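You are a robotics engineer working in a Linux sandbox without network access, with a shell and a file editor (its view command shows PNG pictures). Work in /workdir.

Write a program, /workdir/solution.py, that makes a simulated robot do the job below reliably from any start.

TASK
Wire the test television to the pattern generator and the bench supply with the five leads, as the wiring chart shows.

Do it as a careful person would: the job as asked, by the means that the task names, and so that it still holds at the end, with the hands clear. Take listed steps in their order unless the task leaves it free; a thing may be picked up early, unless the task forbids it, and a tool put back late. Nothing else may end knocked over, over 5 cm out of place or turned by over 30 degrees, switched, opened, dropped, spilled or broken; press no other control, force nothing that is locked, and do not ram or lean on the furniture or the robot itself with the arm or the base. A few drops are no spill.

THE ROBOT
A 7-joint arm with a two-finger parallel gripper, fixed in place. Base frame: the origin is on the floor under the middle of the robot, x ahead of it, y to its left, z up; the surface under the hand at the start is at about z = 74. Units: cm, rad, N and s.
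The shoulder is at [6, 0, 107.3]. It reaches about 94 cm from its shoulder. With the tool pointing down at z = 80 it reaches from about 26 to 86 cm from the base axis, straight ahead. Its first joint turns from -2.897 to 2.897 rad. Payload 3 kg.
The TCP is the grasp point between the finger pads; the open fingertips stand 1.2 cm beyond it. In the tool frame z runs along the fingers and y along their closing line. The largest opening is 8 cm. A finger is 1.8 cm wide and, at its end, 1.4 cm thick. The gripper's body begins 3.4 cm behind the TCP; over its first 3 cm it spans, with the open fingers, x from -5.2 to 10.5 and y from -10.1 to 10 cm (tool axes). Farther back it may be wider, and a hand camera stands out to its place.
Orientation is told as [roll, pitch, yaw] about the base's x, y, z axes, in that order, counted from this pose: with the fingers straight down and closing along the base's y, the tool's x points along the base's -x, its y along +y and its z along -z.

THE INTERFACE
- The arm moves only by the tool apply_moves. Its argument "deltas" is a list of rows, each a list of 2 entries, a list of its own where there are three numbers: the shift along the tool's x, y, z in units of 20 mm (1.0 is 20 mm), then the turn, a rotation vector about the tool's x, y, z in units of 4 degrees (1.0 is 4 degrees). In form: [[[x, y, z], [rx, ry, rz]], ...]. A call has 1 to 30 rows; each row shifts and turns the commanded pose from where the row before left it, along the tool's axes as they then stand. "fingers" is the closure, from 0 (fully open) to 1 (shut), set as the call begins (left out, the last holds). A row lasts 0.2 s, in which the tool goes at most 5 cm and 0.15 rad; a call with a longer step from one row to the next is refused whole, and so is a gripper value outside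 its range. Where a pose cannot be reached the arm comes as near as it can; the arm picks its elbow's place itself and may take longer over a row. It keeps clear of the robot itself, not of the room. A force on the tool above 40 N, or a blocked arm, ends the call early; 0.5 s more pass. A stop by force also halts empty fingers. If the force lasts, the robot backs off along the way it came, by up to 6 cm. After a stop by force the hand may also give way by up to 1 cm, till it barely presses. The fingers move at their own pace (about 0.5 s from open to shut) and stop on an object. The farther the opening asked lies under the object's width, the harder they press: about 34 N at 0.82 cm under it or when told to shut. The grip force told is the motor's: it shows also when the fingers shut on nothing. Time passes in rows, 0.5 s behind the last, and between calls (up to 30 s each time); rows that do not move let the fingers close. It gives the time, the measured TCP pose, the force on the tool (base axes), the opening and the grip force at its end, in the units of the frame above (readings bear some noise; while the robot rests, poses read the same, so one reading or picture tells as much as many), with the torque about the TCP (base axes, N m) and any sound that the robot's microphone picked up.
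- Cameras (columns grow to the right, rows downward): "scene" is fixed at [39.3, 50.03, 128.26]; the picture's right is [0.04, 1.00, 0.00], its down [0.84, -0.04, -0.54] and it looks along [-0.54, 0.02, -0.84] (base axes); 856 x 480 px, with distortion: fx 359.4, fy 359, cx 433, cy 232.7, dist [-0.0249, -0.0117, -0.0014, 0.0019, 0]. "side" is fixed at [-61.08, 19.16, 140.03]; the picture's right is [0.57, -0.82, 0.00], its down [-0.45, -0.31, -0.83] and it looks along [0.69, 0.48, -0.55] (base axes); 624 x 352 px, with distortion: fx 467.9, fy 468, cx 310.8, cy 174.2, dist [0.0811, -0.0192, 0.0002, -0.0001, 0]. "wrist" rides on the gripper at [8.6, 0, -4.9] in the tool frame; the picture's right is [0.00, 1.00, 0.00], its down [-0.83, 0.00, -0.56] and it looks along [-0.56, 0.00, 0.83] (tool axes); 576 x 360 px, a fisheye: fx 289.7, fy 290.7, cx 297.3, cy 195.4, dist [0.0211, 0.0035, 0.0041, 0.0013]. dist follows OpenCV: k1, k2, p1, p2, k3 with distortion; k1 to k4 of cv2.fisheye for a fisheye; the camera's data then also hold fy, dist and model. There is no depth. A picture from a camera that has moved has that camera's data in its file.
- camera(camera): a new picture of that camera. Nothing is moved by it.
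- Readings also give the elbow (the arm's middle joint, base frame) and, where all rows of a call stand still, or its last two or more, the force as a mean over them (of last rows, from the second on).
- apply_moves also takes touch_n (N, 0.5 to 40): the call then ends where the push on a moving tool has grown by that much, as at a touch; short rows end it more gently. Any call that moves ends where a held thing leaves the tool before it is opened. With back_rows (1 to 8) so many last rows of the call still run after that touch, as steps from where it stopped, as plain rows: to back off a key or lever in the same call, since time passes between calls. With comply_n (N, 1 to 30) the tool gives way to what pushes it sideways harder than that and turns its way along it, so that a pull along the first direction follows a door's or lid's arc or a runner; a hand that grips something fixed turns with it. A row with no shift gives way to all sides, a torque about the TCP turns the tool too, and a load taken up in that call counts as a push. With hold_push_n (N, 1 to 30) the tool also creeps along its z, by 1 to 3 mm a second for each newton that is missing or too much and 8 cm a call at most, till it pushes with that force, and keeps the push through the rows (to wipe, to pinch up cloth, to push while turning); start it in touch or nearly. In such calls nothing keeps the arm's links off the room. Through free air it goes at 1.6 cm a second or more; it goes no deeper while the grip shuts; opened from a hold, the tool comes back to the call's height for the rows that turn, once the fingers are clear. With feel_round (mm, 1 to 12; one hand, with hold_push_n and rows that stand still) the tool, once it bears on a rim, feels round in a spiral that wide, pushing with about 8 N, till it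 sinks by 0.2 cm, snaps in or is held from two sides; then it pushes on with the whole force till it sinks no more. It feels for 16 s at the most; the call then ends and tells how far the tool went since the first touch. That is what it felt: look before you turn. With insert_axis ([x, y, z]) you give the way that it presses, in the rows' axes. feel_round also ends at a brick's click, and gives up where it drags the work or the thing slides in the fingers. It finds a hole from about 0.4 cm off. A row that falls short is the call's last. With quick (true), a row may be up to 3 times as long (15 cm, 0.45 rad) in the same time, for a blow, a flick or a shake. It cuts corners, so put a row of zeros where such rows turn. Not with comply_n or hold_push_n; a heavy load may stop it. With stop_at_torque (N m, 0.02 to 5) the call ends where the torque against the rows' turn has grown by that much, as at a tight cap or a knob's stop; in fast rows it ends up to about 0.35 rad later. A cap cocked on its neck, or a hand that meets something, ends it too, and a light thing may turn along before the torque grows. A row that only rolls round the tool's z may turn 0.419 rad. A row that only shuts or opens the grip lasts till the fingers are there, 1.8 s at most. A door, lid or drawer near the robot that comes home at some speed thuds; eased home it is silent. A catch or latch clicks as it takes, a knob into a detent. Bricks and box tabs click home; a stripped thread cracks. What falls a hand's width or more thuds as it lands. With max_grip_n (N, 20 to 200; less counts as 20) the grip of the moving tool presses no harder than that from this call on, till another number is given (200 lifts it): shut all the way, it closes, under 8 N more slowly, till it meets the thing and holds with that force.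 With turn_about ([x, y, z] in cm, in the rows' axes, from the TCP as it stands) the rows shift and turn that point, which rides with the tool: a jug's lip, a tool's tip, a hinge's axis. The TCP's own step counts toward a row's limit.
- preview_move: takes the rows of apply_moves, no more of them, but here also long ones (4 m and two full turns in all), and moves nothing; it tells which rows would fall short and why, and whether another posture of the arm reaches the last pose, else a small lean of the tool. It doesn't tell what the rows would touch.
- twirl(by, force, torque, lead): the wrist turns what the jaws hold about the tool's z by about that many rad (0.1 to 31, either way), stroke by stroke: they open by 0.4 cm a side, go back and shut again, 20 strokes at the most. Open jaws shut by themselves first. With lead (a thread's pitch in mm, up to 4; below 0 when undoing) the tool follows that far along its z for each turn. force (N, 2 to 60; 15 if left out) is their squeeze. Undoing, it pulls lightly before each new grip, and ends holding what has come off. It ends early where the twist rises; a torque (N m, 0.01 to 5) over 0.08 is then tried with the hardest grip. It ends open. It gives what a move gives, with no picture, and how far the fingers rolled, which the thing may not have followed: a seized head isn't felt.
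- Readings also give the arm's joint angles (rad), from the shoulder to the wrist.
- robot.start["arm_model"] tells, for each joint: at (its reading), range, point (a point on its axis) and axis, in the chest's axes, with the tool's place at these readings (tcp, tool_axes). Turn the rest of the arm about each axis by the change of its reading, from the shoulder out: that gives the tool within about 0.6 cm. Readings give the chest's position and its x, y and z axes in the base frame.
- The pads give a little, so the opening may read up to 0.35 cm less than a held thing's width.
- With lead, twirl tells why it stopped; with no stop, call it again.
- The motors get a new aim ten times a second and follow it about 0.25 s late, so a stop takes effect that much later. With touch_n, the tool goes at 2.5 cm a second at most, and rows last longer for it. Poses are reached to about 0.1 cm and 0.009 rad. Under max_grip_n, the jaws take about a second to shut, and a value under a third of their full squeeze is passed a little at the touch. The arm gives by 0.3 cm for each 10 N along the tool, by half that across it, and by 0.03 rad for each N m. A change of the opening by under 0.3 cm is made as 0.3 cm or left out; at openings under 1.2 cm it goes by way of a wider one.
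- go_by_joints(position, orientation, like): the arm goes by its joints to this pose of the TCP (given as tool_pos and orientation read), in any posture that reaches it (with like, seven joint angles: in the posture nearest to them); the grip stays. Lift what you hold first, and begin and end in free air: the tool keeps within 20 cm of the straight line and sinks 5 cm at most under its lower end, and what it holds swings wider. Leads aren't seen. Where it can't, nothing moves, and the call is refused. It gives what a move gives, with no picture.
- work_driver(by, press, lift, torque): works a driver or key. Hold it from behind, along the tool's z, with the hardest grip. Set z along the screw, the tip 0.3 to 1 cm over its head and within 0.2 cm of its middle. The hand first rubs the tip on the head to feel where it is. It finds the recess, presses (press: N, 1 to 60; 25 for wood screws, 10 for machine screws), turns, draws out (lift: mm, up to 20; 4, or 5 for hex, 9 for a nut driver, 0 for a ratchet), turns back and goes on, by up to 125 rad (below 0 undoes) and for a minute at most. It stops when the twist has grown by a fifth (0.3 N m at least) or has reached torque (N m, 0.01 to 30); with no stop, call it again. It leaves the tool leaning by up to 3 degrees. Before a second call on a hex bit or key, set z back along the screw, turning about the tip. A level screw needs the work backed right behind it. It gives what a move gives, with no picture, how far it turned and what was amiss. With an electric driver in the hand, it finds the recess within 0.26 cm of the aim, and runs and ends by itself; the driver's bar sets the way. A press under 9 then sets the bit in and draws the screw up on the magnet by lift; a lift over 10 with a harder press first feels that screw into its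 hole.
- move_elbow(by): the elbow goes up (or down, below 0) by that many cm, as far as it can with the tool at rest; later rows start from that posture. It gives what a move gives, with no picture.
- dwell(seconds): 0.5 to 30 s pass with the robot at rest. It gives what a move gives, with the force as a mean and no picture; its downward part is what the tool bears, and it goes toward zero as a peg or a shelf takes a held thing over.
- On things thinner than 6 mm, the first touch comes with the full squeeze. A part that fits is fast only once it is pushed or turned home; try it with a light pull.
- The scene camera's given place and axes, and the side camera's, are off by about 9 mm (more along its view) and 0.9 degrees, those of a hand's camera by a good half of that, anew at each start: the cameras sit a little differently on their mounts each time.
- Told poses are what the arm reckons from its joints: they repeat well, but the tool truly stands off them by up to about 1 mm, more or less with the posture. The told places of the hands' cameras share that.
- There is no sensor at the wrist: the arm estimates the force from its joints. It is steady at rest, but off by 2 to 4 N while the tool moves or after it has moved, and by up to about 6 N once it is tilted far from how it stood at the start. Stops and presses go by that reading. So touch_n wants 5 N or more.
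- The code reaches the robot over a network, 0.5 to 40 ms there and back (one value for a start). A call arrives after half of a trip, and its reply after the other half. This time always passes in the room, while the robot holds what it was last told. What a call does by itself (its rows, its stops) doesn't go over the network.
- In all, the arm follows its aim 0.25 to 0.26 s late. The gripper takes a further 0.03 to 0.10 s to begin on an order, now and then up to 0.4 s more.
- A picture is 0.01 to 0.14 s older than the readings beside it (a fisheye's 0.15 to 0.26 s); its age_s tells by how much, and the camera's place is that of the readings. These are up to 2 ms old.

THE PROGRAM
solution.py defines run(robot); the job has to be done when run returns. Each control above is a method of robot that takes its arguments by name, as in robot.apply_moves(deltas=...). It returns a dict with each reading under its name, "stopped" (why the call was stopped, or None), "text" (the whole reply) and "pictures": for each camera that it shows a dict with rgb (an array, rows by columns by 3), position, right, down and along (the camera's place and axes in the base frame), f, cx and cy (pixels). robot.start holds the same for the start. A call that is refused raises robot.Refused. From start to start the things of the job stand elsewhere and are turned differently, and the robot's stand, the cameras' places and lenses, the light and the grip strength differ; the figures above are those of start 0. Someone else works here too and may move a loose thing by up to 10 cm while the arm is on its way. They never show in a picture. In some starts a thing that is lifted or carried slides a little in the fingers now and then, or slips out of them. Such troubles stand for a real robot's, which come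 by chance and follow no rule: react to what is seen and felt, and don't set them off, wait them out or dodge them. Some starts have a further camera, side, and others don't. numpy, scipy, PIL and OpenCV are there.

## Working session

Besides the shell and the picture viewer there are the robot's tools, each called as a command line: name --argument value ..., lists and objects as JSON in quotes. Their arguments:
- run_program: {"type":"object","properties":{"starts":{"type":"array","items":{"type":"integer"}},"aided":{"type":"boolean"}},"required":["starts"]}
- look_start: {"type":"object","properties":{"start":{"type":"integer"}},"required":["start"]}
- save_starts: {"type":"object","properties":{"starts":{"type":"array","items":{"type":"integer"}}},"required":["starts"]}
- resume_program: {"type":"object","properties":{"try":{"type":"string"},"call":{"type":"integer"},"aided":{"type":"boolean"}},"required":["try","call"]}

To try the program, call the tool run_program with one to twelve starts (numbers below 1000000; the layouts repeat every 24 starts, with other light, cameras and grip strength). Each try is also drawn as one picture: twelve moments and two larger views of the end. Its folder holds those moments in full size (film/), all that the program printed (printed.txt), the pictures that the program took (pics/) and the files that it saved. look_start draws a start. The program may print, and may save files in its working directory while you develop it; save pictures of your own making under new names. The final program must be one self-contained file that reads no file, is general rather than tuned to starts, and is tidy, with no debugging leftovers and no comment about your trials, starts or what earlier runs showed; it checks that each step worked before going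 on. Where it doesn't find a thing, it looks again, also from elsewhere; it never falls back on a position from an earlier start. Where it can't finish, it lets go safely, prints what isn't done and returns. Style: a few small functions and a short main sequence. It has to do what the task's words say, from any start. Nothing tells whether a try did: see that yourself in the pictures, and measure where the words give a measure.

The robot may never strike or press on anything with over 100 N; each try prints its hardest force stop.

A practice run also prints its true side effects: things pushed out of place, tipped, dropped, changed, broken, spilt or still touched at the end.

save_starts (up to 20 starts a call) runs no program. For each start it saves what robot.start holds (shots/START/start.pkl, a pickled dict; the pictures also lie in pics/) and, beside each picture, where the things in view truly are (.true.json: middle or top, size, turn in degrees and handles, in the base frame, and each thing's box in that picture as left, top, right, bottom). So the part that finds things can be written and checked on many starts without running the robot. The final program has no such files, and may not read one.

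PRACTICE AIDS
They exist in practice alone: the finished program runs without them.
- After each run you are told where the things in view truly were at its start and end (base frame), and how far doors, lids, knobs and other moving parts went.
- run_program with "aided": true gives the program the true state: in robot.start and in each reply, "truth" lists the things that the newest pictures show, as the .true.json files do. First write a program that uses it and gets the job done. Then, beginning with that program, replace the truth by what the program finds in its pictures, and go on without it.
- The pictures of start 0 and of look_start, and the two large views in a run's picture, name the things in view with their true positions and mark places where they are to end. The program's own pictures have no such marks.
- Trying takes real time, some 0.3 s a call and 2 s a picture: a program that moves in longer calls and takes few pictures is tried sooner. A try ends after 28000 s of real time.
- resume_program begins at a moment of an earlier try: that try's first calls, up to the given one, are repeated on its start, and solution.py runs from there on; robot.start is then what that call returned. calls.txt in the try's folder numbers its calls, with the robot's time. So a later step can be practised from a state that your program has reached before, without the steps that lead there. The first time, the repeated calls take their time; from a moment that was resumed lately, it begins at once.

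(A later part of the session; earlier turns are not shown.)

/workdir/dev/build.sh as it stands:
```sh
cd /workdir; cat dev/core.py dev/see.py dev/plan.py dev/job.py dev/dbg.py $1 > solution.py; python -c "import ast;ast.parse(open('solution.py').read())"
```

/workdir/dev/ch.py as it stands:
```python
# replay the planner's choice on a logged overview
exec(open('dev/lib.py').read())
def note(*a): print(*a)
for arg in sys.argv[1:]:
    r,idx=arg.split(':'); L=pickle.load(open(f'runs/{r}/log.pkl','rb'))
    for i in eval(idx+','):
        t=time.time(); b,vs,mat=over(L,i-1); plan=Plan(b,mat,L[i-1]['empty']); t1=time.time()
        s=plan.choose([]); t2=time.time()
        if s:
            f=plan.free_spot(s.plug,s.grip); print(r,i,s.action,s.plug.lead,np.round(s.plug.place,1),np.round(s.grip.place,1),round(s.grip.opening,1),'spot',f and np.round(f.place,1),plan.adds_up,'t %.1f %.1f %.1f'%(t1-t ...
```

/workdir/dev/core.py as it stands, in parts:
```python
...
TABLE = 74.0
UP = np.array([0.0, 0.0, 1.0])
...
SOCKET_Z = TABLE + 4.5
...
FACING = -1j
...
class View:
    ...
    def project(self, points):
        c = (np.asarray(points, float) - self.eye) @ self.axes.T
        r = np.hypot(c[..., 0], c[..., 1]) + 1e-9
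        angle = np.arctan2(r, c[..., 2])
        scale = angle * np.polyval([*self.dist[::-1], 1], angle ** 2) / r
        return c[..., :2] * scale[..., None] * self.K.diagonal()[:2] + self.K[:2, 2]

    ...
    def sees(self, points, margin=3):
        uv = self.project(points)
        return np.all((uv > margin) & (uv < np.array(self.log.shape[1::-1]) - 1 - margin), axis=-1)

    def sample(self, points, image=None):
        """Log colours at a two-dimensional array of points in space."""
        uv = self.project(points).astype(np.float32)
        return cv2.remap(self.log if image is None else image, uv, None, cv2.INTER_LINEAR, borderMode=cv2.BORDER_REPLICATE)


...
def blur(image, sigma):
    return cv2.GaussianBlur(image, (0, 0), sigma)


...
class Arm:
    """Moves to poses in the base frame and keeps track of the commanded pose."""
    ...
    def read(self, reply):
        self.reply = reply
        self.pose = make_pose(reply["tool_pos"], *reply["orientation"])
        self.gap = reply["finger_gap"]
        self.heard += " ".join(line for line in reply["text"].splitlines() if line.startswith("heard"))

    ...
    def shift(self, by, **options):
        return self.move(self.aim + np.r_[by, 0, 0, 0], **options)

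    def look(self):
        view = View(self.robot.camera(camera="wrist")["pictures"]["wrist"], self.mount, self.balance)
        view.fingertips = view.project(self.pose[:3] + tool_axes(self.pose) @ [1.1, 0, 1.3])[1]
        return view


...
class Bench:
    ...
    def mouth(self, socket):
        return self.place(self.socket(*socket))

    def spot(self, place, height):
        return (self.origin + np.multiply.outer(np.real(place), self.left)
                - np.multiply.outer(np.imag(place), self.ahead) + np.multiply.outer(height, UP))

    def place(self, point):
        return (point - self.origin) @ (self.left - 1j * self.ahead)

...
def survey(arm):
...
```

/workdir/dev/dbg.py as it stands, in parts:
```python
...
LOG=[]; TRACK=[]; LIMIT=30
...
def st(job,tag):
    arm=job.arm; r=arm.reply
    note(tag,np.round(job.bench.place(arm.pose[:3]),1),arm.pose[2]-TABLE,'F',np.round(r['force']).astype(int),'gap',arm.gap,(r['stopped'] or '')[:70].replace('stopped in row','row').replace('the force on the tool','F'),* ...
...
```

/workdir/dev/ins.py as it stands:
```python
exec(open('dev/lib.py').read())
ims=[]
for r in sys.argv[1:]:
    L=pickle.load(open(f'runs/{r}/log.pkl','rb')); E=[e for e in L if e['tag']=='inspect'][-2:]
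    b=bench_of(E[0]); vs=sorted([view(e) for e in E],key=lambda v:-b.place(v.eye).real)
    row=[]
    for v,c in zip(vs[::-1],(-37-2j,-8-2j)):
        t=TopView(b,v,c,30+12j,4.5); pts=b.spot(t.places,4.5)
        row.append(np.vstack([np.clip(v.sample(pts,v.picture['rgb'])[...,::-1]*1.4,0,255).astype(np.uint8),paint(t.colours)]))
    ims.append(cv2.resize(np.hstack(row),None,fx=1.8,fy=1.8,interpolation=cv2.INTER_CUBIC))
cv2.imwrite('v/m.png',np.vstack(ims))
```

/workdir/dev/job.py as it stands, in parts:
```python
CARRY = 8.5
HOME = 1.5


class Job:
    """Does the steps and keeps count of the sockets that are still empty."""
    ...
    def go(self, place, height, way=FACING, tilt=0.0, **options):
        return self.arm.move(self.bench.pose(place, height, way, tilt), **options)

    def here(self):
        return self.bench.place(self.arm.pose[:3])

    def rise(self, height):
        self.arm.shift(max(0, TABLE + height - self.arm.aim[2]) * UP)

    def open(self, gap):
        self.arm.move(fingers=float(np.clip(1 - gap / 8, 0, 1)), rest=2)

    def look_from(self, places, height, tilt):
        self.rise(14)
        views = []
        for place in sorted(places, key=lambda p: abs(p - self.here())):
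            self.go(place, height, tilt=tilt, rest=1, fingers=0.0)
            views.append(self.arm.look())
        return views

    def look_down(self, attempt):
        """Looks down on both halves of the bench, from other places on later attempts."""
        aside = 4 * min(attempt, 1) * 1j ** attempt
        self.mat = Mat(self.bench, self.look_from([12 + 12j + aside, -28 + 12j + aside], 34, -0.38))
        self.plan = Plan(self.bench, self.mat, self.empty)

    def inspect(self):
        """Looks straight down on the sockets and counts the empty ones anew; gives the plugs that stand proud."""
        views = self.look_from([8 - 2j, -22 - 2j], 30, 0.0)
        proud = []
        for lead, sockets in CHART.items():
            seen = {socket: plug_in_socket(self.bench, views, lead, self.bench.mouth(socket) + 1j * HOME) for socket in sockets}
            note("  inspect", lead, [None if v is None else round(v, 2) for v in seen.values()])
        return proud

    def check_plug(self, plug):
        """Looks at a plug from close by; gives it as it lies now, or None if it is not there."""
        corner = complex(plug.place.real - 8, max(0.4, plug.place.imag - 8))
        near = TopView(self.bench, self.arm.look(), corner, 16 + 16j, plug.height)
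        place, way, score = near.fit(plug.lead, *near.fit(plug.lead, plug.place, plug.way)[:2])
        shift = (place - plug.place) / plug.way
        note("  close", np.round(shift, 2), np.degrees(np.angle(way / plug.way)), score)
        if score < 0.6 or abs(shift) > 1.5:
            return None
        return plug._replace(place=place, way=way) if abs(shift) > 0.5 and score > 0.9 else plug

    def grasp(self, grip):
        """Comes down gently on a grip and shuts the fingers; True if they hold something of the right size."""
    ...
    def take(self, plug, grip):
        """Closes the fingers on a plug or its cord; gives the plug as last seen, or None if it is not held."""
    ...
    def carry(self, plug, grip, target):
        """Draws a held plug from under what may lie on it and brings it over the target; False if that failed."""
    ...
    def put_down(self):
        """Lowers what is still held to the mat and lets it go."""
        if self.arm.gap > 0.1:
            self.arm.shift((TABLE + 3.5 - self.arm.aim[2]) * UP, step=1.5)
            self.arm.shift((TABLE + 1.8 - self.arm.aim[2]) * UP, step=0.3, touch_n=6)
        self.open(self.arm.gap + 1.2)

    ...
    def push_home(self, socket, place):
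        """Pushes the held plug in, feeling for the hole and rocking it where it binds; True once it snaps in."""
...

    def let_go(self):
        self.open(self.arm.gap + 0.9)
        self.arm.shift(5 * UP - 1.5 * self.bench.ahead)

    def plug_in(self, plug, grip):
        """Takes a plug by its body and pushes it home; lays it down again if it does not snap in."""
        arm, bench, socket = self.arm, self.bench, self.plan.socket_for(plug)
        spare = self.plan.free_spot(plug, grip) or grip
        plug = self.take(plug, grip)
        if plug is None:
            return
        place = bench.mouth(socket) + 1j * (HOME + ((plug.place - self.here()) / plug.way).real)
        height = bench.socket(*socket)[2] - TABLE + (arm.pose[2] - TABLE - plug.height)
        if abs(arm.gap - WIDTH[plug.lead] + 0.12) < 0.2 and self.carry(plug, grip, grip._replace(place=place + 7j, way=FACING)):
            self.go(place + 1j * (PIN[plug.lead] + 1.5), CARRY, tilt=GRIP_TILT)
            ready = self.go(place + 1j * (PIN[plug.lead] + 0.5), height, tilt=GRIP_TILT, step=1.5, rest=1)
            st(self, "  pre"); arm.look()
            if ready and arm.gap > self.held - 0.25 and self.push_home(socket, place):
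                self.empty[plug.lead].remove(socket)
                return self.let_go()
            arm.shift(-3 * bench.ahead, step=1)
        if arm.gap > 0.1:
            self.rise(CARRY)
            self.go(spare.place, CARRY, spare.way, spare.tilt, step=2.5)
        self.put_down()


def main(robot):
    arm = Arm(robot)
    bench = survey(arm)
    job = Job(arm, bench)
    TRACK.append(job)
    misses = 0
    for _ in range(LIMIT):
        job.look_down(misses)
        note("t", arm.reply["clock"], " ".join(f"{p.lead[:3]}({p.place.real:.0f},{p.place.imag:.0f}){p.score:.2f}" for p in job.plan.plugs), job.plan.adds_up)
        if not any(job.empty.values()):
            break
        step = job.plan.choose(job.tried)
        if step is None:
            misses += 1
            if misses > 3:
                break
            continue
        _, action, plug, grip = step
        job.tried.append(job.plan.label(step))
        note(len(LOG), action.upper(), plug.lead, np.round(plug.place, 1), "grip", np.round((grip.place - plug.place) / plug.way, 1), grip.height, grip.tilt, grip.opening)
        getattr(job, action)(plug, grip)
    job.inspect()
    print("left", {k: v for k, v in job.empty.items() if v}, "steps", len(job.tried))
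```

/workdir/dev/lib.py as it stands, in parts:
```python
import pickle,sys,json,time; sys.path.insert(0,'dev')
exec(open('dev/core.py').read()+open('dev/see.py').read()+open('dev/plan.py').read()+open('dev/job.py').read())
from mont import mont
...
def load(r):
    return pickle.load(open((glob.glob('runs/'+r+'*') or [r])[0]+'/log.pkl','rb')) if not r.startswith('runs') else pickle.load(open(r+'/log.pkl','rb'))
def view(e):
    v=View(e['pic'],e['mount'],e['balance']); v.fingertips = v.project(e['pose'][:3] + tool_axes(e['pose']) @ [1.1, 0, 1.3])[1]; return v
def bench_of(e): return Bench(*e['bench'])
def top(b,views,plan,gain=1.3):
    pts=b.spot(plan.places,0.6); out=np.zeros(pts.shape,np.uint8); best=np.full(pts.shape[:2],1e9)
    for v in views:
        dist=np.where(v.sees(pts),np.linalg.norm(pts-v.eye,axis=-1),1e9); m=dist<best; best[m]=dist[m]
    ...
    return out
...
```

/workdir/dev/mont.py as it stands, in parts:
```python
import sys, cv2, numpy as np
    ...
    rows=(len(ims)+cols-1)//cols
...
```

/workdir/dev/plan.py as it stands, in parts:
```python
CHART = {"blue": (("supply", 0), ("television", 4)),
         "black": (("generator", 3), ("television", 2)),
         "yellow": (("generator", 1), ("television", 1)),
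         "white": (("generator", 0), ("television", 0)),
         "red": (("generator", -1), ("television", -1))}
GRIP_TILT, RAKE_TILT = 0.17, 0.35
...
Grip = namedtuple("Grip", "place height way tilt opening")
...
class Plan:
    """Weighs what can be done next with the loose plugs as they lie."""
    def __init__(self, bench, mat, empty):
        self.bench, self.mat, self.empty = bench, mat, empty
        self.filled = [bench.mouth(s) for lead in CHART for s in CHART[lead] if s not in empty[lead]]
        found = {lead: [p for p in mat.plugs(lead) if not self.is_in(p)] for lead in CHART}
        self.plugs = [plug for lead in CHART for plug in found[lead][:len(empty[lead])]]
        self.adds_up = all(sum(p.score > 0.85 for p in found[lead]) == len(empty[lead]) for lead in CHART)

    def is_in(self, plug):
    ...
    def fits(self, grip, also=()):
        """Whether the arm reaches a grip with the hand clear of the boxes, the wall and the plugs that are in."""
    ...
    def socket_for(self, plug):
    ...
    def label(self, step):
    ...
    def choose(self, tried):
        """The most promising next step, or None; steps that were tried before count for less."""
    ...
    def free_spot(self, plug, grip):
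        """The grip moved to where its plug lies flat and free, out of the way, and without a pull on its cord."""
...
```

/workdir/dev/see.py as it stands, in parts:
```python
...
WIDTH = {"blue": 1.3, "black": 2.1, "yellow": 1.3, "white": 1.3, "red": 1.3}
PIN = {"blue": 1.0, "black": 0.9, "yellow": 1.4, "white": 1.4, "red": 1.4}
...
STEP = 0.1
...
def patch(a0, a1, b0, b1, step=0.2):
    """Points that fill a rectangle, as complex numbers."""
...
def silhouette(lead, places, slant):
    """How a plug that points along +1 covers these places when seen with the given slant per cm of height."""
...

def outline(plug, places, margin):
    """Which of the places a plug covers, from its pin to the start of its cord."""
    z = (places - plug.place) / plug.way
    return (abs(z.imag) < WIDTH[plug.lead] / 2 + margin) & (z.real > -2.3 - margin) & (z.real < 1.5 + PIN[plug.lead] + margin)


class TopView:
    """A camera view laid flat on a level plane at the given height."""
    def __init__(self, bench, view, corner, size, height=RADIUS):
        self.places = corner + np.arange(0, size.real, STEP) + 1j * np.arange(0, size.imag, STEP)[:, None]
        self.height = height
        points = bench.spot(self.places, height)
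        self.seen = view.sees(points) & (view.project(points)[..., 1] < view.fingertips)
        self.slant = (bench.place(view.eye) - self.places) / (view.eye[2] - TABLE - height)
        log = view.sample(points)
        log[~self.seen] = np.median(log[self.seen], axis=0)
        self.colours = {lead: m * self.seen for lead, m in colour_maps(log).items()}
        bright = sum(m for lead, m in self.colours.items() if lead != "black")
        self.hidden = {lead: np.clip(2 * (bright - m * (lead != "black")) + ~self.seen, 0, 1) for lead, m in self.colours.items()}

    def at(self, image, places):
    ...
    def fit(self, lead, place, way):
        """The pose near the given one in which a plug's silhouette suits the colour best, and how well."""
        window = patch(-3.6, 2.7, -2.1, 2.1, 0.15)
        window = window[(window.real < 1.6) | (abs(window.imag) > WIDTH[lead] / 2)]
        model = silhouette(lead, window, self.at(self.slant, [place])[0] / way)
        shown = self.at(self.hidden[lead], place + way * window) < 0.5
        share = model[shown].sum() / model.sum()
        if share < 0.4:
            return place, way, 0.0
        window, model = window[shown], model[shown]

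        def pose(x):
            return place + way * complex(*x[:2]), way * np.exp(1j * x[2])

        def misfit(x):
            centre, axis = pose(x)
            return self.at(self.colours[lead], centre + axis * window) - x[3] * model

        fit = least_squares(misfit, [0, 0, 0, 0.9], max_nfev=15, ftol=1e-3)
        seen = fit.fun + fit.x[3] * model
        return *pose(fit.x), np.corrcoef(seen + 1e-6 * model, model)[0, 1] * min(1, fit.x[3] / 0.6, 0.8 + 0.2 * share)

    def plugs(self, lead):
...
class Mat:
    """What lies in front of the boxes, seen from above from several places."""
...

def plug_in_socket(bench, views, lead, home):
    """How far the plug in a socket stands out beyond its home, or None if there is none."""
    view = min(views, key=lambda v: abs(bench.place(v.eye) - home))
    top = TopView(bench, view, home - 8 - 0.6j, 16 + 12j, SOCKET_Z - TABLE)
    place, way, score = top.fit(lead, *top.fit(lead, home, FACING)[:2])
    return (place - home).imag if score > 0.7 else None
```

View /workdir/v/m.png

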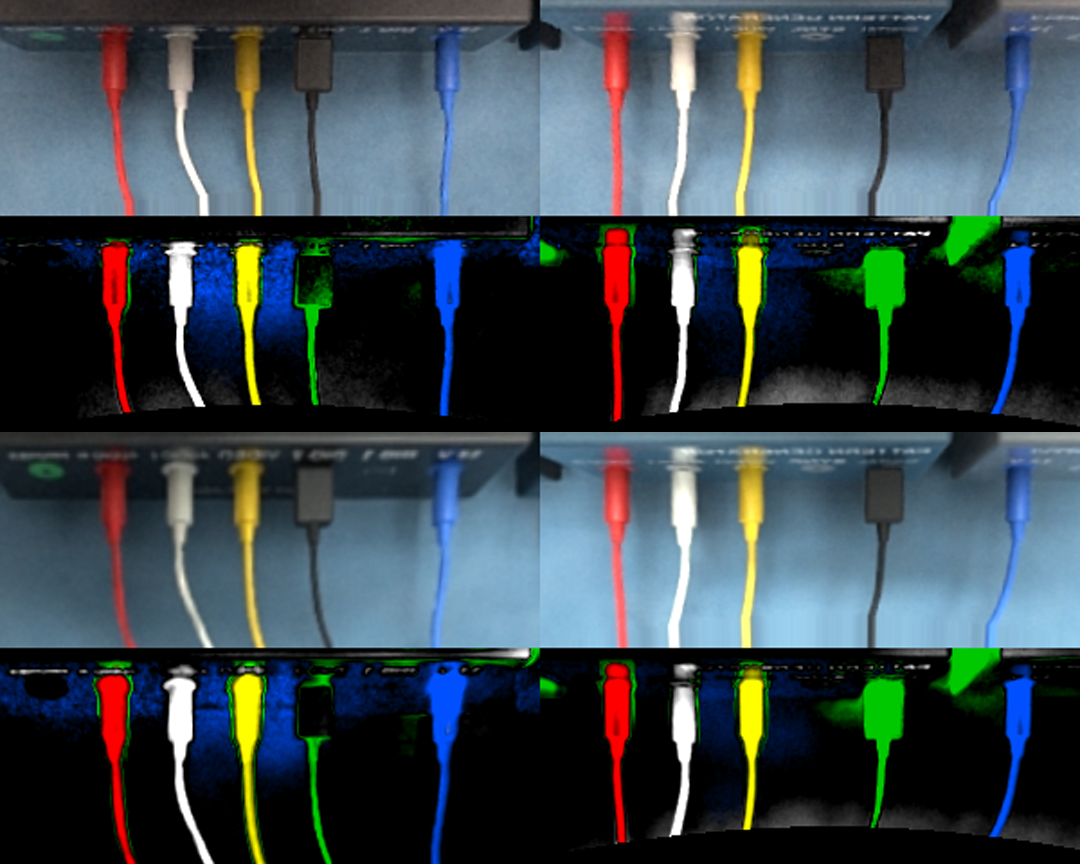

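```bash
cd /workdir && python - <<'E'
s=open('dev/see.py').read()
s=s.replace('''        self.seen = view.sees(points) & (view.project(points)[..., 1] < view.fingertips)
        self.slant = (bench.place(view.eye) - self.places) / (view.eye[2] - TABLE - height)
''','''        self.slant = (bench.place(view.eye) - self.places) / (view.eye[2] - TABLE - height)
        over_mat = (self.places - self.slant * height).imag > 0.15
        self.seen = view.sees(points) & (view.project(points)[..., 1] < view.fingertips) & over_mat
''')
s=s.replace('''    place, way, score = top.fit(lead, *top.fit(lead, home, FACING)[:2])
    return (place - home).imag if score > 0.7 else None
''','''    place, way, score = max((top.fit(lead, home + out, FACING) for out in (0, 0.8j)), key=lambda fit: fit[2])
    out = (place - home) / 1j
    return out.real if score > 0.7 and abs(out.imag) < 0.4 and -0.5 < out.real < 1.4 and abs(way - FACING) < 0.25 else None
''')
open('dev/see.py','w').write(s)
E
cat > dev/t11.py <<'E'
exec(open('dev/lib.py').read())
for r in sys.argv[1:]:
    L=pickle.load(open(f'runs/{r}/log.pkl','rb')); E=[e for e in L if e['tag']=='inspect'][-2:]
    b=bench_of(E[0]); vs=[view(e) for e in E]
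    f=lambda v:'-' if v is None else '%.2f'%v
    for off in (0,-0.7): print(r,off,[f(plug_in_socket(b,vs,l,b.mouth(s)+1j*(1.5+off))) for l in CHART for s in CHART[l]])
    print([f(plug_in_socket(b,vs,l,b.mouth(s)+1.5j)) for l in CHART for s in (('generator',2),('television',3),('television',-2))])
    sc=[]
    for l in CHART:
        for s in CHART[l]:
            home=b.mouth(s)+1.5j; v=min(vs,key=lambda v:abs(b.place(v.eye)-home)); t=TopView(b,v,home-8-0.6j,16+12j,4.5); sc.append(t.fit(l,home,FACING)[2])
    print(np.array(sc))
E
python dev/t11.py 010_start0 010_start2
```

```text
010_start0 0 ['0.67', '0.67', '0.67', '0.73', '0.67', '0.67', '0.67', '0.69', '0.67', '0.67']
010_start0 -0.7 ['0.78', '0.79', '0.78', '0.80', '0.79', '0.79', '0.80', '-', '0.78', '0.78']
['-', '-', '-', '-', '-', '-', '-', '-', '-', '-', '-', '-', '-', '-', '-']
[0.84 0.84 0.78 0.73 0.85 0.79 0.83 0.79 0.84 0.83]
010_start2 0 ['0.60', '0.72', '0.62', '0.71', '0.75', '0.72', '0.75', '0.71', '0.75', '0.72']
010_start2 -0.7 ['0.70', '0.69', '0.78', '0.72', '0.69', '0.76', '0.92', '0.67', '0.69', '0.71']
['-', '-', '-', '-', '-', '-', '-', '-', '-', '-', '-', '-', '-', '-', '-']
[0.84 0.75 0.79 0.66 0.84 0.75 0.87 0.68 0.84 0.75]
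```

```bash
cd /workdir && python - <<'E'
s=open('dev/see.py').read()
i=s.index('def plug_in_socket')
s=s[:i]+'''def plug_in_socket(bench, views, lead, home):
    """How far the plug in a socket stands out beyond its home, or None if there is none."""
    view = min(views, key=lambda v: abs(bench.place(v.eye) - home))
    top = TopView(bench, view, home - 8 - 1.5j, 16 + 12j, SOCKET_Z - TABLE)
    places = home + patch(-1.8, 1.8, -1, 3.6, 0.1)
    places = places[top.at(np.float32(top.seen), places - 0.2j) > 0.9]
    colour, slant = top.at(top.colours[lead], places), top.at(top.slant, [home])[0]
    score, out = max((likeness(colour, silhouette(lead, (places - home) / FACING + out, slant / FACING)), out)
                     for out in np.arange(-0.6, 1.5, 0.1))
    note("   likeness", lead, score, out)
    return out if score > 0.7 else None
'''
s=s.replace('''def outline(plug''','''def likeness(colour, model):
    """How well a colour map suits a silhouette (1 at the best); a faint map counts for less."""
    return np.corrcoef(colour + 1e-6 * model, model)[0, 1] * min(1, colour @ model / (model @ model) / 0.6)


def outline(plug''')
s=s.replace('''        seen = fit.fun + fit.x[3] * model
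        return *pose(fit.x), np.corrcoef(seen + 1e-6 * model, model)[0, 1] * min(1, fit.x[3] / 0.6, 0.8 + 0.2 * share)
''','''        return *pose(fit.x), likeness(fit.fun + fit.x[3] * model, model) * (0.8 + 0.2 * share)
''')
open('dev/see.py','w').write(s)
E
cat > dev/t11.py <<'E'
exec(open('dev/lib.py').read())
S=[]
def note(*a): S.append('%.2f/%.1f'%a[2:])
for r in sys.argv[1:]:
    L=pickle.load(open(f'runs/{r}/log.pkl','rb')); E=[e for e in L if e['tag']=='inspect'][-2:]
    b=bench_of(E[0]); vs=[view(e) for e in E]
    for off in (0,-0.7): [plug_in_socket(b,vs,l,b.mouth(s)+1j*(1.5+off)) for l in CHART for s in CHART[l]]; print(r,off,*S); S.clear()
    [plug_in_socket(b,vs,l,b.mouth(s)+1.5j) for l in CHART for s in (('generator',2),('television',3),('television',-2))]; print(*S); S.clear()
E
python dev/t11.py 010_start0 010_start2
```

```text
010_start0 0 0.92/-0.1 0.97/-0.0 0.87/-0.0 0.87/-0.0 0.93/-0.1 0.98/-0.1 0.91/-0.1 0.77/-0.6 0.93/-0.1 0.95/-0.1
010_start0 -0.7 0.96/0.6 0.98/0.7 0.86/0.6 0.87/0.7 0.94/0.6 0.99/0.6 0.91/0.6 0.73/-0.6 0.94/0.6 0.98/0.6
-0.00/-0.5 0.00/1.4 0.00/1.4 0.13/-0.6 0.38/-0.6 0.17/-0.6 0.00/1.4 0.00/1.4 0.00/1.4 0.00/1.4 0.00/1.4 0.00/1.4 0.00/1.4 0.00/1.4 0.00/1.4
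010_start2 0 0.88/-0.1 0.88/-0.1 0.84/-0.1 0.94/-0.1 0.99/-0.1 0.99/-0.1 0.94/0.1 0.94/-0.4 0.96/-0.1 0.97/-0.0
010_start2 -0.7 0.94/0.6 0.90/0.6 0.84/0.6 0.93/0.6 0.99/0.6 0.99/0.6 0.93/0.8 0.95/0.4 0.96/0.6 0.99/0.6
0.00/1.4 0.00/1.4 0.00/1.4 0.15/-0.6 0.17/-0.2 0.13/-0.3 0.00/1.4 0.00/1.4 0.00/1.4 0.00/1.4 0.00/1.4 0.00/1.4 0.00/1.4 0.00/1.4 0.00/1.4
```

```bash
cd /workdir && python - <<'E'
s=open('dev/see.py').read()
i=s.index('def plug_in_socket')
s=s[:i]+'''def plug_in_socket(bench, views, lead, home):
    """How far the plug in a socket stands out beyond its home, or None if there is none."""
    view, height = min(views, key=lambda v: abs(bench.place(v.eye) - home)), SOCKET_Z - TABLE
    strip = np.arange(-9, 9, STEP) + 1j * np.arange(0, 3.6, STEP)[:, None]
    log = blur(view.sample(bench.spot(home + strip, height)), 0.7)
    tint = log[..., 0] - log[..., 2]
    tint = abs(tint - np.median(tint, axis=1, keepdims=True))
    near = abs(strip.real) < 1.8
    colour = np.clip(tint[near] / max(0.25, 0.8 * np.percentile(tint[near], 90)), 0, 1)
    slant = (bench.place(view.eye) - home) / (view.eye[2] - TABLE - height)
    score, out = max((likeness(colour, silhouette(lead, strip[near] / FACING + out, slant / FACING)), out)
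                     for out in np.arange(-0.6, 1.5, 0.1))
    note("   likeness", lead, score, out)
    return out if score > 0.7 else None
'''
s=s.replace('''        over_mat = (self.places - self.slant * height).imag > 0.15
''','').replace(" & over_mat","")
open('dev/see.py','w').write(s)
E
python dev/t11.py 010_start0 010_start2
```

```text
010_start0 0 0.94/-0.0 0.98/0.1 0.97/-0.1 0.95/-0.1 0.94/0.1 0.98/0.1 0.95/0.1 0.96/-0.0 0.95/-0.0 0.97/-0.0
010_start0 -0.7 0.98/0.7 0.99/0.7 0.97/0.6 0.96/0.6 0.95/0.7 0.99/0.8 0.95/0.8 0.95/0.7 0.96/0.7 0.99/0.7
0.01/-0.5 -0.00/1.4 -0.01/-0.6 0.03/-0.5 -0.01/-0.1 -0.00/0.5 0.01/-0.5 -0.00/1.4 -0.01/-0.6 0.01/-0.5 -0.00/1.4 -0.01/-0.6 0.01/-0.5 -0.00/1.4 -0.01/-0.6
010_start2 0 0.91/0.1 0.91/0.1 0.96/-0.1 0.96/-0.3 0.99/0.1 0.96/0.2 0.97/0.4 0.94/0.2 0.97/0.1 0.96/0.2
010_start2 -0.7 0.97/0.7 0.93/0.7 0.98/0.6 0.97/0.3 0.99/0.7 0.96/0.9 0.97/1.1 0.91/0.8 0.98/0.7 0.97/0.8
0.03/0.3 0.04/-0.2 -0.02/-0.6 0.06/0.6 0.03/-0.4 0.01/0.4 0.03/0.3 0.04/-0.2 -0.02/-0.6 0.03/0.3 0.04/-0.2 -0.02/-0.6 0.03/0.3 0.04/-0.2 -0.02/-0.6
```

```bash
cd /workdir && python - <<'E'
s=open('dev/see.py').read()
a=s.index('    log = blur(view.sample(bench.spot(home + strip'); b=s.index('    slant = (bench.place(view.eye) - home)')
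s=s[:a]+'''    rgb = np.exp(view.sample(bench.spot(home + strip, height)))
    mat = np.median(rgb, axis=1, keepdims=True)
    mat /= np.linalg.norm(mat, axis=-1, keepdims=True)
    near = abs(strip.real) < 1.8
    tint = np.linalg.norm(np.cross(rgb, mat), axis=-1)[near]
    colour = np.clip(tint / max(8, np.percentile(tint, 90)), 0, 1)
'''+s[b:]
open('dev/see.py','w').write(s)
E
python dev/t11.py 010_start0 010_start2
```

```text
010_start0 0 0.82/-0.1 0.97/-0.0 0.91/-0.1 0.87/-0.1 0.93/-0.1 0.95/-0.0 0.91/-0.2 0.30/0.1 0.92/-0.1 0.96/-0.1
010_start0 -0.7 0.81/0.6 0.97/0.7 0.92/0.6 0.87/0.6 0.93/0.7 0.95/0.7 0.90/0.6 -0.03/0.8 0.92/0.6 0.98/0.6
-0.00/1.2 0.03/-0.6 0.16/-0.4 0.01/-0.5 0.07/-0.2 0.26/-0.4 -0.00/1.2 0.03/-0.6 0.16/-0.4 -0.00/1.2 0.03/-0.6 0.16/-0.4 -0.00/1.2 0.03/-0.6 0.16/-0.4
010_start2 0 0.82/-0.2 0.94/-0.1 0.93/-0.2 0.61/-0.5 0.99/-0.1 0.96/-0.0 0.88/0.3 0.97/-0.2 0.95/-0.0 0.97/-0.1
010_start2 -0.7 0.84/0.5 0.95/0.6 0.94/0.5 0.77/0.2 0.99/0.7 0.97/0.7 0.82/1.0 0.95/0.6 0.95/0.7 0.98/0.6
0.09/-0.6 0.18/-0.6 0.27/-0.4 0.14/0.1 0.33/-0.6 0.50/-0.5 0.09/-0.6 0.18/-0.6 0.27/-0.4 0.09/-0.6 0.18/-0.6 0.27/-0.4 0.09/-0.6 0.18/-0.6 0.27/-0.4
```

```bash
cd /workdir && python - <<'E'
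s=open('dev/see.py').read()
a=s.index('    rgb = np.exp(view.sample(bench.spot(home + strip'); b=s.index('    slant = (bench.place(view.eye) - home)')
s=s[:a]+'''    log = blur(view.sample(bench.spot(home + strip, height)), 0.7)
    tint, near = log[..., 0] - log[..., 2], abs(strip.real) < 1.8
    tint = abs(tint - np.median(tint, axis=1, keepdims=True))[near]
    colour = np.clip(tint / max(0.25, 0.9 * np.percentile(tint, 90)), 0, 1)
'''+s[b:]
s=s.replace('''    note("   likeness", lead, score, out)\n''','''    note("   likeness", lead, score, out)\n''')
open('dev/see.py','w').write(s)

s=open('dev/plan.py').read()
s=s.replace('''        self.adds_up = all(sum(p.score > 0.85 for p in found[lead]) == len(empty[lead]) for lead in CHART)
''','''        self.miscounted = {lead for lead in CHART if sum(p.score > 0.83 for p in found[lead]) != len(empty[lead])}
''')
open('dev/plan.py','w').write(s)

s=open('dev/job.py').read()
a=s.index('    def inspect(self):'); b=s.index('    def check_plug')
s=s[:a]+s[b:]
a=s.index('    def let_go(self):')
s=s[:a]+'''    def let_go(self):
        self.open(self.arm.gap + 0.9)
        self.arm.shift(5 * UP - 1.5 * self.bench.ahead)

    def withdraw(self, spare):
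        """Takes a plug that did not go in away from the sockets and lays it down."""
        if self.here().imag < 7:
            self.arm.shift(-3 * self.bench.ahead, step=1)
        if self.arm.gap > 0.1:
            self.rise(CARRY)
            self.go(spare.place, CARRY, spare.way, spare.tilt, step=2.5)
        self.put_down()

    def plug_in(self, plug, grip):
        """Takes a plug by its body and pushes it home; lays it down again if it does not snap in."""
        arm, bench, socket = self.arm, self.bench, self.plan.socket_for(plug)
        spare = self.plan.free_spot(plug, grip) or grip
        plug = self.take(plug, grip)
        if plug is None:
            return
        place = bench.mouth(socket) + 1j * (HOME + ((plug.place - self.here()) / plug.way).real)
        height = bench.socket(*socket)[2] - TABLE + (arm.pose[2] - TABLE - plug.height)
        if abs(arm.gap - WIDTH[plug.lead] + 0.12) < 0.2 and self.carry(plug, grip, grip._replace(place=place + 7j, way=FACING)):
            self.go(place + 1j * (PIN[plug.lead] + 1.5), CARRY, tilt=GRIP_TILT)
            ready = self.go(place + 1j * (PIN[plug.lead] + 0.5), height, tilt=GRIP_TILT, step=1.5, rest=1)
            st(self, "  pre"); arm.look()
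            if ready and arm.gap > self.held - 0.25 and self.push_home(socket, place):
                self.empty[plug.lead].remove(socket)
                return self.let_go()
        self.withdraw(spare)

    def seat(self, lead, socket, out):
        """Takes a plug that stands proud of its socket and pushes it home, or else pulls it out."""
        self.tried.append(("seat", socket))
        place = self.bench.mouth(socket) + 1j * (HOME + 0.3)
        grip = Grip(place + 1j * out, SOCKET_Z - TABLE + 0.8, FACING, GRIP_TILT, WIDTH[lead] + 0.9)
        self.go(grip.place + 4j, 16, tilt=GRIP_TILT, fingers=1 - grip.opening / 8)
        if not self.grasp(grip):
            return self.rise(14)
        if self.push_home(socket, place) or out < 0.6:
            return self.let_go()
        self.withdraw(grip._replace(place=place + 22j))

    def inspect(self):
        """Looks straight down on the sockets and pushes home what stands proud; True if all was as counted."""
        views = self.look_from([8 - 2j, -22 - 2j], 30, 0.0)
        as_counted = True
        for lead, sockets in CHART.items():
            out = {s: plug_in_socket(self.bench, views, lead, self.bench.mouth(s) + 1j * HOME) for s in sockets}
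            empty = [s for s in sockets if out[s] is None]
            for socket in sockets:
                allowed = 0.5 + 0.2 * self.tried.count(("seat", socket))
                if socket not in empty and (socket in self.empty[lead] or out[socket] > allowed):
                    note(len(LOG), "SEAT", lead, socket[0], "grip", out[socket])
                    self.seat(lead, socket, out[socket])
                    as_counted = False
            as_counted &= empty == self.empty[lead]
            self.empty[lead] = empty
        note("  inspected", as_counted)
        return as_counted

    def all_in(self):
        return not any(self.empty.values())

    def do_next_step(self):
        """Looks at the mat and does the most promising step; False if there is none."""
        repeats = self.tried.count(self.tried[-1]) - 1 if self.tried else 0
        for attempt in range(5):
            self.look_down(repeats + attempt)
            note("t", self.arm.reply["clock"], " ".join(f"{p.lead[:3]}({p.place.real:.0f},{p.place.imag:.0f}){p.score:.2f}" for p in self.plan.plugs), self.plan.miscounted or "")
            in_doubt = any(("plug_in", s) in self.tried for lead in self.plan.miscounted for s in CHART[lead])
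            mark = len(LOG)
            if in_doubt and attempt == 0 and not self.inspect():
                return True
            step = self.plan.choose(self.tried)
            if step:
                _, action, plug, grip = step
                note(mark, action.upper(), plug.lead, np.round(plug.place, 1), "grip", np.round((grip.place - plug.place) / plug.way, 1), grip.height, grip.tilt, grip.opening)
                self.tried.append(self.plan.label(step))
                getattr(self, step.action)(step.plug, step.grip)
                return True
        return False

    def finish(self):
        """Takes the hand clear and tells what is not done."""
        self.rise(14)
        self.go(-8 + 20j, 30, rest=2, fingers=0.0)
        for lead, sockets in self.empty.items():
            for box, _ in sockets:
                print(f"Not done: the {lead} lead is not plugged into the {box}.")


def main(robot):
    arm = Arm(robot)
    bench = survey(arm)
    if bench is None:
        print("Not done: the sockets were not found, so no lead is plugged in.")
        return
    job = Job(arm, bench)
    TRACK.append(job)
    for _ in range(MOST_STEPS):
        if job.all_in() and job.inspect() or not (job.all_in() or job.do_next_step()):
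            break
    job.finish()
    print("steps", len(job.tried))
'''
s=s.replace("HOME = 1.5\n","HOME = 1.5\nMOST_STEPS = 40\n")
s=s.replace('''        self.mat = Mat(self.bench, self.look_from([12 + 12j + aside, -28 + 12j + aside], 34, -0.38))
        self.plan = Plan(self.bench, self.mat, self.empty)''','''        views = self.look_from([12 + 12j + aside, -28 + 12j + aside], 34, -0.38)
        self.plan = Plan(self.bench, Mat(self.bench, views), self.empty)''')
s=s.replace('''        self.rise(14)
        views = []
''','''        self.rise(14)
        views = []
''')
open('dev/job.py','w').write(s)
E
sed -i 's/plan.adds_up/plan.miscounted/' dev/ch.py; python dev/t11.py 010_start2 | head -2; sh dev/build.sh; python - <<'E'
exec(open('/workdir/dev/lib.py').read())
L=pickle.load(open('runs/010_start0/log.pkl','rb')); b=bench_of(L[-1]); j=Plan.__new__(Plan); j.bench=b; j.filled=[]
for r in ('010_start0','010_start2','009_start8'):
    L=pickle.load(open(f'runs/{r}/log.pkl','rb')); j.bench=bench_of(L[-1])
    print(r,[j.fits(Grip(p+12j+4*1j**k,34,FACING,-0.38,0)) for p in (12,-28) for k in range(4)], j.bench.origin)
E
```

```text
010_start2 0 0.91/-0.0 0.91/0.1 0.96/-0.1 0.96/-0.4 0.99/-0.0 0.97/0.1 0.98/0.3 0.95/0.1 0.98/-0.0 0.97/0.1
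010_start2 -0.7 0.96/0.7 0.93/0.7 0.97/0.5 0.96/0.3 0.99/0.7 0.97/0.8 0.98/1.0 0.93/0.8 0.98/0.7 0.98/0.7
010_start0 [True, True, True, True, True, True, True, False] [ 4.27 73.25 74.  ]
010_start2 [True, True, True, True, True, True, False, False] [61.8  48.85 74.  ]
009_start8 [True, True, True, True, True, True, True, True] [73.26  0.83 74.  ]
```

```bash
cd /workdir && python - <<'E'
s=open('dev/job.py').read()
s=s.replace("aside = 4 * min(attempt, 1) * 1j ** attempt","aside = (0, 4 + 3j, -4 + 5j, 6 - 1j, 8j)[attempt % 5]")
s=s.replace('''        self.go(grip.place + 4j, 16, tilt=GRIP_TILT, fingers=1 - grip.opening / 8)
        if not self.grasp(grip):
            return self.rise(14)
''','''        self.rise(14)
        self.go(grip.place + 2j, 14, tilt=GRIP_TILT, fingers=1 - grip.opening / 8)
        if not self.grasp(grip):
            return None
''')
open('dev/job.py','w').write(s)
E
sh dev/build.sh
cat > dev/res.py <<'E'
# compact summary of runs: steps, kinds, anomalies
import sys,re,glob
for r in sorted(glob.glob('runs/'+sys.argv[1]+'*')):
    t=open(r+'/notes.txt').read(); steps=re.split(r'\n(?=\d+ [A-Z_]+ )',t)[1:]; out=[]
    for s in steps:
        w=s.split(); k=w[1][0]+w[2][:3]
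        if w[1]=='PLUG_IN': k=w[2][:3]+('' if 'snap' in s else '!'+w[0])+'~'*s.count('  rock')
        elif w[1]=='SEAT': k='SEAT'+w[2][:3]+w[0]
        elif w[1]=='LAY_FREE' and 'carried' not in s: k+='!'+w[0]
        if 'at 40 N' in s: k+='#F'+w[0]
        if 'inspected False' in s: k+='?'
        out.append(k)
    print(r[9:],len(steps),' '.join(out))
E
```

```text
(no output)
```

run_program --starts '[31,34,44,45,39,29]'

```text
start 31: the program ran to its end; ended at 1130 s after 690 calls; force stops 0; side effects: none; picture: runs/011_start31/film.png
truly, at the start (base frame, cm): blue power lead middle [57.4, -7.6, 74.3]; blue power plug middle [57.1, 17.9, 74.6], turned 1.0 degrees; blue power plug middle [57.8, -33.0, 74.6], turned -179.0 degrees; black digital lead middle [68.8, -17.7, 74.3]; black digital plug middle [69.9, 7.7, 74.6], turned -3.0 degrees; black digital plug middle [67.7, -43.2, 74.6], turned 177.0 degrees; yellow video lead middle [50.0, -13.7, 74.3]; yellow video plug middle [51.8, 11.9, 74.6], turned -4.0 degrees; yellow video plug middle [48.2, -39.3, 74.6], turned 176.0 degrees; white audio lead middle [64.2, -18.2, 74.3]; white audio plug middle [64.3, 7.5, 74.6], turned 0.0 degrees; white audio plug middle [64.3, -43.9, 74.6], turned 180.0 degrees; red audio lead middle [56.3, -19.9, 74.5]; red audio plug middle [44.1, 1.3, 74.7], turned 57.0 degrees; red audio plug middle [59.9, -44.9, 74.6], turned -176.0 degrees; white spacer middle [54.7, 23.1, 74.6], turned 90.0 degrees
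truly, at the end (base frame, cm): blue power lead middle [61.0, -6.2, 75.8]; blue power plug middle [71.7, 9.4, 78.5], turned -90.0 degrees; blue power plug middle [71.6, -21.4, 78.5], turned -91.0 degrees; black digital lead middle [65.9, -14.2, 75.2]; black digital plug middle [70.2, 8.6, 74.6], turned 7.0 degrees; black digital plug middle [71.6, -28.8, 78.6], turned -89.0 degrees; yellow video lead middle [60.0, -19.3, 76.0]; yellow video plug middle [71.9, -5.5, 78.5], turned -91.0 degrees; yellow video plug middle [71.9, -32.5, 78.5], turned -90.0 degrees; white audio lead middle [62.5, -23.9, 76.0]; white audio plug middle [71.9, -9.2, 78.5], turned 90.0 degrees; white audio plug middle [71.9, -36.2, 78.5], turned 90.0 degrees; red audio lead middle [60.9, -26.0, 76.4]; red audio plug middle [71.9, -12.9, 78.5], turned -90.0 degrees; red audio plug middle [71.9, -39.9, 78.5], turned -90.0 degrees
Not done: the black lead is not plugged into the generator.
steps 36

start 34: the program ran to its end; ended at 1143 s after 672 calls; force stops 0; side effects: none; picture: runs/011_start34/film.png
truly, at the start (base frame, cm): blue power lead middle [54.9, 40.2, 74.3]; blue power plug middle [37.3, 58.6, 74.6], turned 44.0 degrees; blue power plug middle [72.7, 22.0, 74.6], turned -136.0 degrees; black digital lead middle [60.5, 45.7, 74.3]; black digital plug middle [42.7, 63.8, 74.6], turned 45.0 degrees; black digital plug middle [78.5, 27.6, 74.6], turned -135.0 degrees; yellow video lead middle [47.5, 35.4, 74.3]; yellow video plug middle [30.1, 54.3, 74.6], turned 42.0 degrees; yellow video plug middle [65.0, 16.5, 74.6], turned -137.0 degrees; white audio lead middle [67.5, 33.0, 74.3]; white audio plug middle [48.6, 50.4, 74.6], turned 48.0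 degrees; white audio plug middle [86.7, 15.9, 74.6], turned -132.0 degrees; red audio lead middle [56.1, 31.5, 74.3]; red audio plug middle [41.5, 51.9, 74.6], turned 21.0 degrees; red audio plug middle [74.8, 14.1, 74.6], turned -131.0 degrees
truly, at the end (base frame, cm): blue power lead middle [42.3, 32.0, 74.3]; blue power plug middle [22.3, 47.1, 74.7], turned 62.0 degrees; blue power plug middle [58.8, 12.9, 74.7], turned -145.0 degrees; black digital lead middle [60.5, 45.7, 74.3]; black digital plug middle [42.6, 63.8, 74.6], turned 45.0 degrees; black digital plug middle [78.5, 27.6, 74.6], turned -135.0 degrees; yellow video lead middle [47.6, 33.8, 75.2]; yellow video plug middle [58.3, 50.5, 78.5], turned -45.0 degrees; yellow video plug middle [50.7, 10.1, 74.7], turned -166.0 degrees; white audio lead middle [66.2, 28.7, 74.9]; white audio plug middle [60.9, 47.9, 78.5], turned 135.0 degrees; white audio plug middle [69.6, 6.1, 74.6], turned -16.0 degrees; red audio lead middle [62.7, 26.6, 75.0]; red audio plug middle [63.5, 45.3, 78.5], turned -45.0 degrees; red audio plug middle [77.8, 7.5, 74.7], turned -138.0 degrees
Not done: the blue lead is not plugged into the supply.
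Not done: the blue lead is not plugged into the television.
Not done: the black lead is not plugged into the generator.
Not done: the black lead is not plugged into the television.
Not done: the yellow lead is not plugged into the television.
Not done: the white lead is not plugged into the television.
Not done: the red lead is not plugged into the television.
steps 40

start 44: the program ran to its end; ended at 592 s after 344 calls; force stops 1, the hardest at 40 N; side effects: none; picture: runs/011_start44/film.png
truly, at the start (base frame, cm): blue power lead middle [61.6, -0.4, 74.3]; blue power plug middle [62.5, 25.0, 74.6], turned -2.0 degrees; blue power plug middle [61.0, -25.9, 74.6], turned 178.0 degrees; black digital lead middle [68.3, -2.6, 74.3]; black digital plug middle [67.8, 22.8, 74.6], turned 1.0 degrees; black digital plug middle [68.8, -28.1, 74.6], turned -179.0 degrees; yellow video lead middle [47.9, 6.1, 74.3]; yellow video plug middle [45.2, 31.6, 74.6], turned 6.0 degrees; yellow video plug middle [50.5, -19.5, 74.6], turned -174.0 degrees; white audio lead middle [64.2, -8.2, 74.3]; white audio plug middle [64.3, 17.5, 74.6], turned 0.0 degrees; white audio plug middle [64.3, -33.9, 74.6], turned -180.0 degrees; red audio lead middle [51.8, -3.2, 74.3]; red audio plug middle [48.2, 22.2, 74.6], turned 8.0 degrees; red audio plug middle [55.7, -28.6, 74.6], turned -172.0 degrees; white spacer middle [54.7, 33.1, 74.6], turned 90.0 degrees
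truly, at the end (base frame, cm): blue power lead middle [61.1, 3.3, 76.2]; blue power plug middle [71.7, 19.4, 78.6], turned -90.0 degrees; blue power plug middle [71.7, -11.4, 78.5], turned -90.0 degrees; black digital lead middle [60.9, -3.6, 76.0]; black digital plug middle [71.6, 11.9, 78.6], turned -90.0 degrees; black digital plug middle [71.6, -18.8, 78.5], turned -90.0 degrees; yellow video lead middle [59.9, -8.6, 76.2]; yellow video plug middle [71.9, 4.5, 78.5], turned -90.0 degrees; yellow video plug middle [71.9, -22.5, 78.5], turned -90.0 degrees; white audio lead middle [60.4, -12.0, 75.9]; white audio plug middle [71.9, 0.8, 78.5], turned -90.0 degrees; white audio plug middle [71.9, -26.2, 78.5], turned -90.0 degrees; red audio lead middle [60.3, -15.1, 76.2]; red audio plug middle [71.9, -2.9, 78.5], turned -90.0 degrees; red audio plug middle [71.9, -29.9, 78.5], turned -90.0 degrees
steps 17

start 45: the program ran to its end; ended at 494 s after 291 calls; force stops 0; side effects: none; picture: runs/011_start45/film.png
truly, at the start (base frame, cm): blue power lead middle [56.1, 36.3, 74.3]; blue power plug middle [38.6, 54.8, 74.6], turned 44.0 degrees; blue power plug middle [73.8, 18.0, 74.6], turned -136.0 degrees; black digital lead middle [53.7, 50.0, 74.3]; black digital plug middle [34.6, 66.7, 74.6], turned 47.0 degrees; black digital plug middle [73.2, 33.5, 74.7], turned -134.0 degrees; yellow video lead middle [41.3, 36.9, 74.3]; yellow video plug middle [23.9, 55.8, 74.6], turned 43.0 degrees; yellow video plug middle [58.7, 18.0, 74.6], turned -137.0 degrees; white audio lead middle [66.9, 37.9, 74.3]; white audio plug middle [49.8, 57.0, 74.6], turned 42.0 degrees; white audio plug middle [84.2, 18.8, 74.6], turned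 -138.0 degrees; red audio lead middle [46.1, 40.0, 74.3]; red audio plug middle [27.8, 58.0, 74.6], turned 46.0 degrees; red audio plug middle [64.6, 22.2, 74.6], turned -134.0 degrees; white spacer middle [22.3, 62.1, 74.6], turned 135.0 degrees
truly, at the end (base frame, cm): blue power lead middle [47.5, 45.8, 76.0]; blue power plug middle [44.1, 64.4, 78.5], turned -45.0 degrees; blue power plug middle [65.8, 42.6, 78.5], turned -45.0 degrees; black digital lead middle [52.4, 40.6, 76.1]; black digital plug middle [49.3, 59.1, 78.5], turned -45.0 degrees; black digital plug middle [71.0, 37.4, 78.6], turned -45.0 degrees; yellow video lead middle [55.6, 36.3, 76.2]; yellow video plug middle [54.7, 54.0, 78.5], turned -45.0 degrees; yellow video plug middle [73.8, 34.9, 78.5], turned -45.0 degrees; white audio lead middle [58.9, 33.5, 75.8]; white audio plug middle [57.3, 51.4, 78.5], turned -45.0 degrees; white audio plug middle [76.4, 32.3, 78.5], turned -45.0 degrees; red audio lead middle [60.2, 32.1, 76.2]; red audio plug middle [60.0, 48.8, 78.5], turned -45.0 degrees; red audio plug middle [79.1, 29.7, 78.5], turned -45.0 degrees
steps 15

start 39: the program ran to its end; ended at 607 s after 340 calls; force stops 0; side effects: none; picture: runs/011_start39/film.png
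truly, at the start (base frame, cm): blue power lead middle [58.4, -11.7, 74.3]; blue power plug middle [58.1, 13.8, 74.6], turned 1.0 degrees; blue power plug middle [59.0, -37.1, 74.6], turned -179.0 degrees; black digital lead middle [67.7, -17.6, 74.3]; black digital plug middle [68.1, 7.9, 74.6], turned -1.0 degrees; black digital plug middle [67.3, -43.0, 74.6], turned 179.0 degrees; yellow video lead middle [48.0, -12.1, 74.3]; yellow video plug middle [45.4, 13.5, 74.6], turned 6.0 degrees; yellow video plug middle [50.5, -37.6, 74.6], turned -174.0 degrees; white audio lead middle [63.4, -17.0, 74.3]; white audio plug middle [63.3, 8.7, 74.6], turned 0.0 degrees; white audio plug middle [63.7, -42.7, 74.6], turned -180.0 degrees; red audio lead middle [55.1, -20.0, 74.3]; red audio plug middle [56.6, 5.6, 74.6], turned -3.0 degrees; red audio plug middle [53.8, -45.7, 74.6], turned 177.0 degrees
truly, at the end (base frame, cm): blue power lead middle [61.4, -8.3, 76.6]; blue power plug middle [71.6, 9.3, 78.5], turned -90.0 degrees; blue power plug middle [71.7, -21.4, 78.5], turned -90.0 degrees; black digital lead middle [61.2, -14.3, 75.9]; black digital plug middle [71.6, 1.9, 78.6], turned -90.0 degrees; black digital plug middle [71.6, -28.8, 78.5], turned -89.0 degrees; yellow video lead middle [60.7, -18.4, 76.5]; yellow video plug middle [71.9, -5.5, 78.5], turned -90.0 degrees; yellow video plug middle [71.9, -32.5, 78.5], turned -90.0 degrees; white audio lead middle [60.5, -23.0, 75.8]; white audio plug middle [71.9, -9.2, 78.5], turned -90.0 degrees; white audio plug middle [71.9, -36.2, 78.5], turned -90.0 degrees; red audio lead middle [61.0, -23.7, 76.3]; red audio plug middle [71.9, -12.9, 78.5], turned -90.0 degrees; red audio plug middle [71.9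, -39.9, 78.5], turned -90.0 degrees
steps 17

start 29: the program ran to its end; ended at 558 s after 339 calls; force stops 0; side effects: none; picture: runs/011_start29/film.png
truly, at the start (base frame, cm): blue power lead middle [60.5, -16.3, 74.3]; blue power plug middle [60.4, 9.2, 74.6], turned 0.0 degrees; blue power plug middle [60.8, -41.7, 74.6], turned -180.0 degrees; black digital lead middle [68.3, -14.4, 74.3]; black digital plug middle [69.1, 11.1, 74.6], turned -1.0 degrees; black digital plug middle [66.0, -39.7, 74.7], turned 169.0 degrees; yellow video lead middle [50.1, -7.3, 74.3]; yellow video plug middle [49.5, 18.4, 74.6], turned 1.0 degrees; yellow video plug middle [50.8, -33.0, 74.6], turned -179.0 degrees; white audio lead middle [66.0, -24.2, 74.3]; white audio plug middle [63.8, 1.2, 74.6], turned -1.0 degrees; white audio plug middle [71.9, -49.2, 74.6], turned -169.0 degrees; red audio lead middle [55.6, -15.3, 74.3]; red audio plug middle [57.1, 10.4, 74.6], turned -3.0 degrees; red audio plug middle [54.3, -41.0, 74.6], turned 177.0 degrees; white spacer middle [54.7, 23.1, 74.6], turned 90.0 degrees
truly, at the end (base frame, cm): blue power lead middle [61.1, -7.1, 76.1]; blue power plug middle [71.7, 9.3, 78.5], turned -90.0 degrees; blue power plug middle [71.7, -21.4, 78.5], turned -89.0 degrees; black digital lead middle [60.9, -13.8, 76.1]; black digital plug middle [71.6, 1.9, 78.5], turned -89.0 degrees; black digital plug middle [71.6, -28.8, 78.6], turned -90.0 degrees; yellow video lead middle [60.6, -19.9, 76.1]; yellow video plug middle [71.9, -5.5, 78.5], turned -90.0 degrees; yellow video plug middle [71.8, -32.5, 78.5], turned -90.0 degrees; white audio lead middle [60.2, -22.7, 75.8]; white audio plug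 middle [71.9, -9.2, 78.5], turned -90.0 degrees; white audio plug middle [71.9, -36.2, 78.5], turned -89.0 degrees; red audio lead middle [61.0, -23.6, 76.4]; red audio plug middle [71.9, -12.9, 78.5], turned -90.0 degrees; red audio plug middle [71.9, -39.9, 78.5], turned -90.0 degrees
steps 17
```

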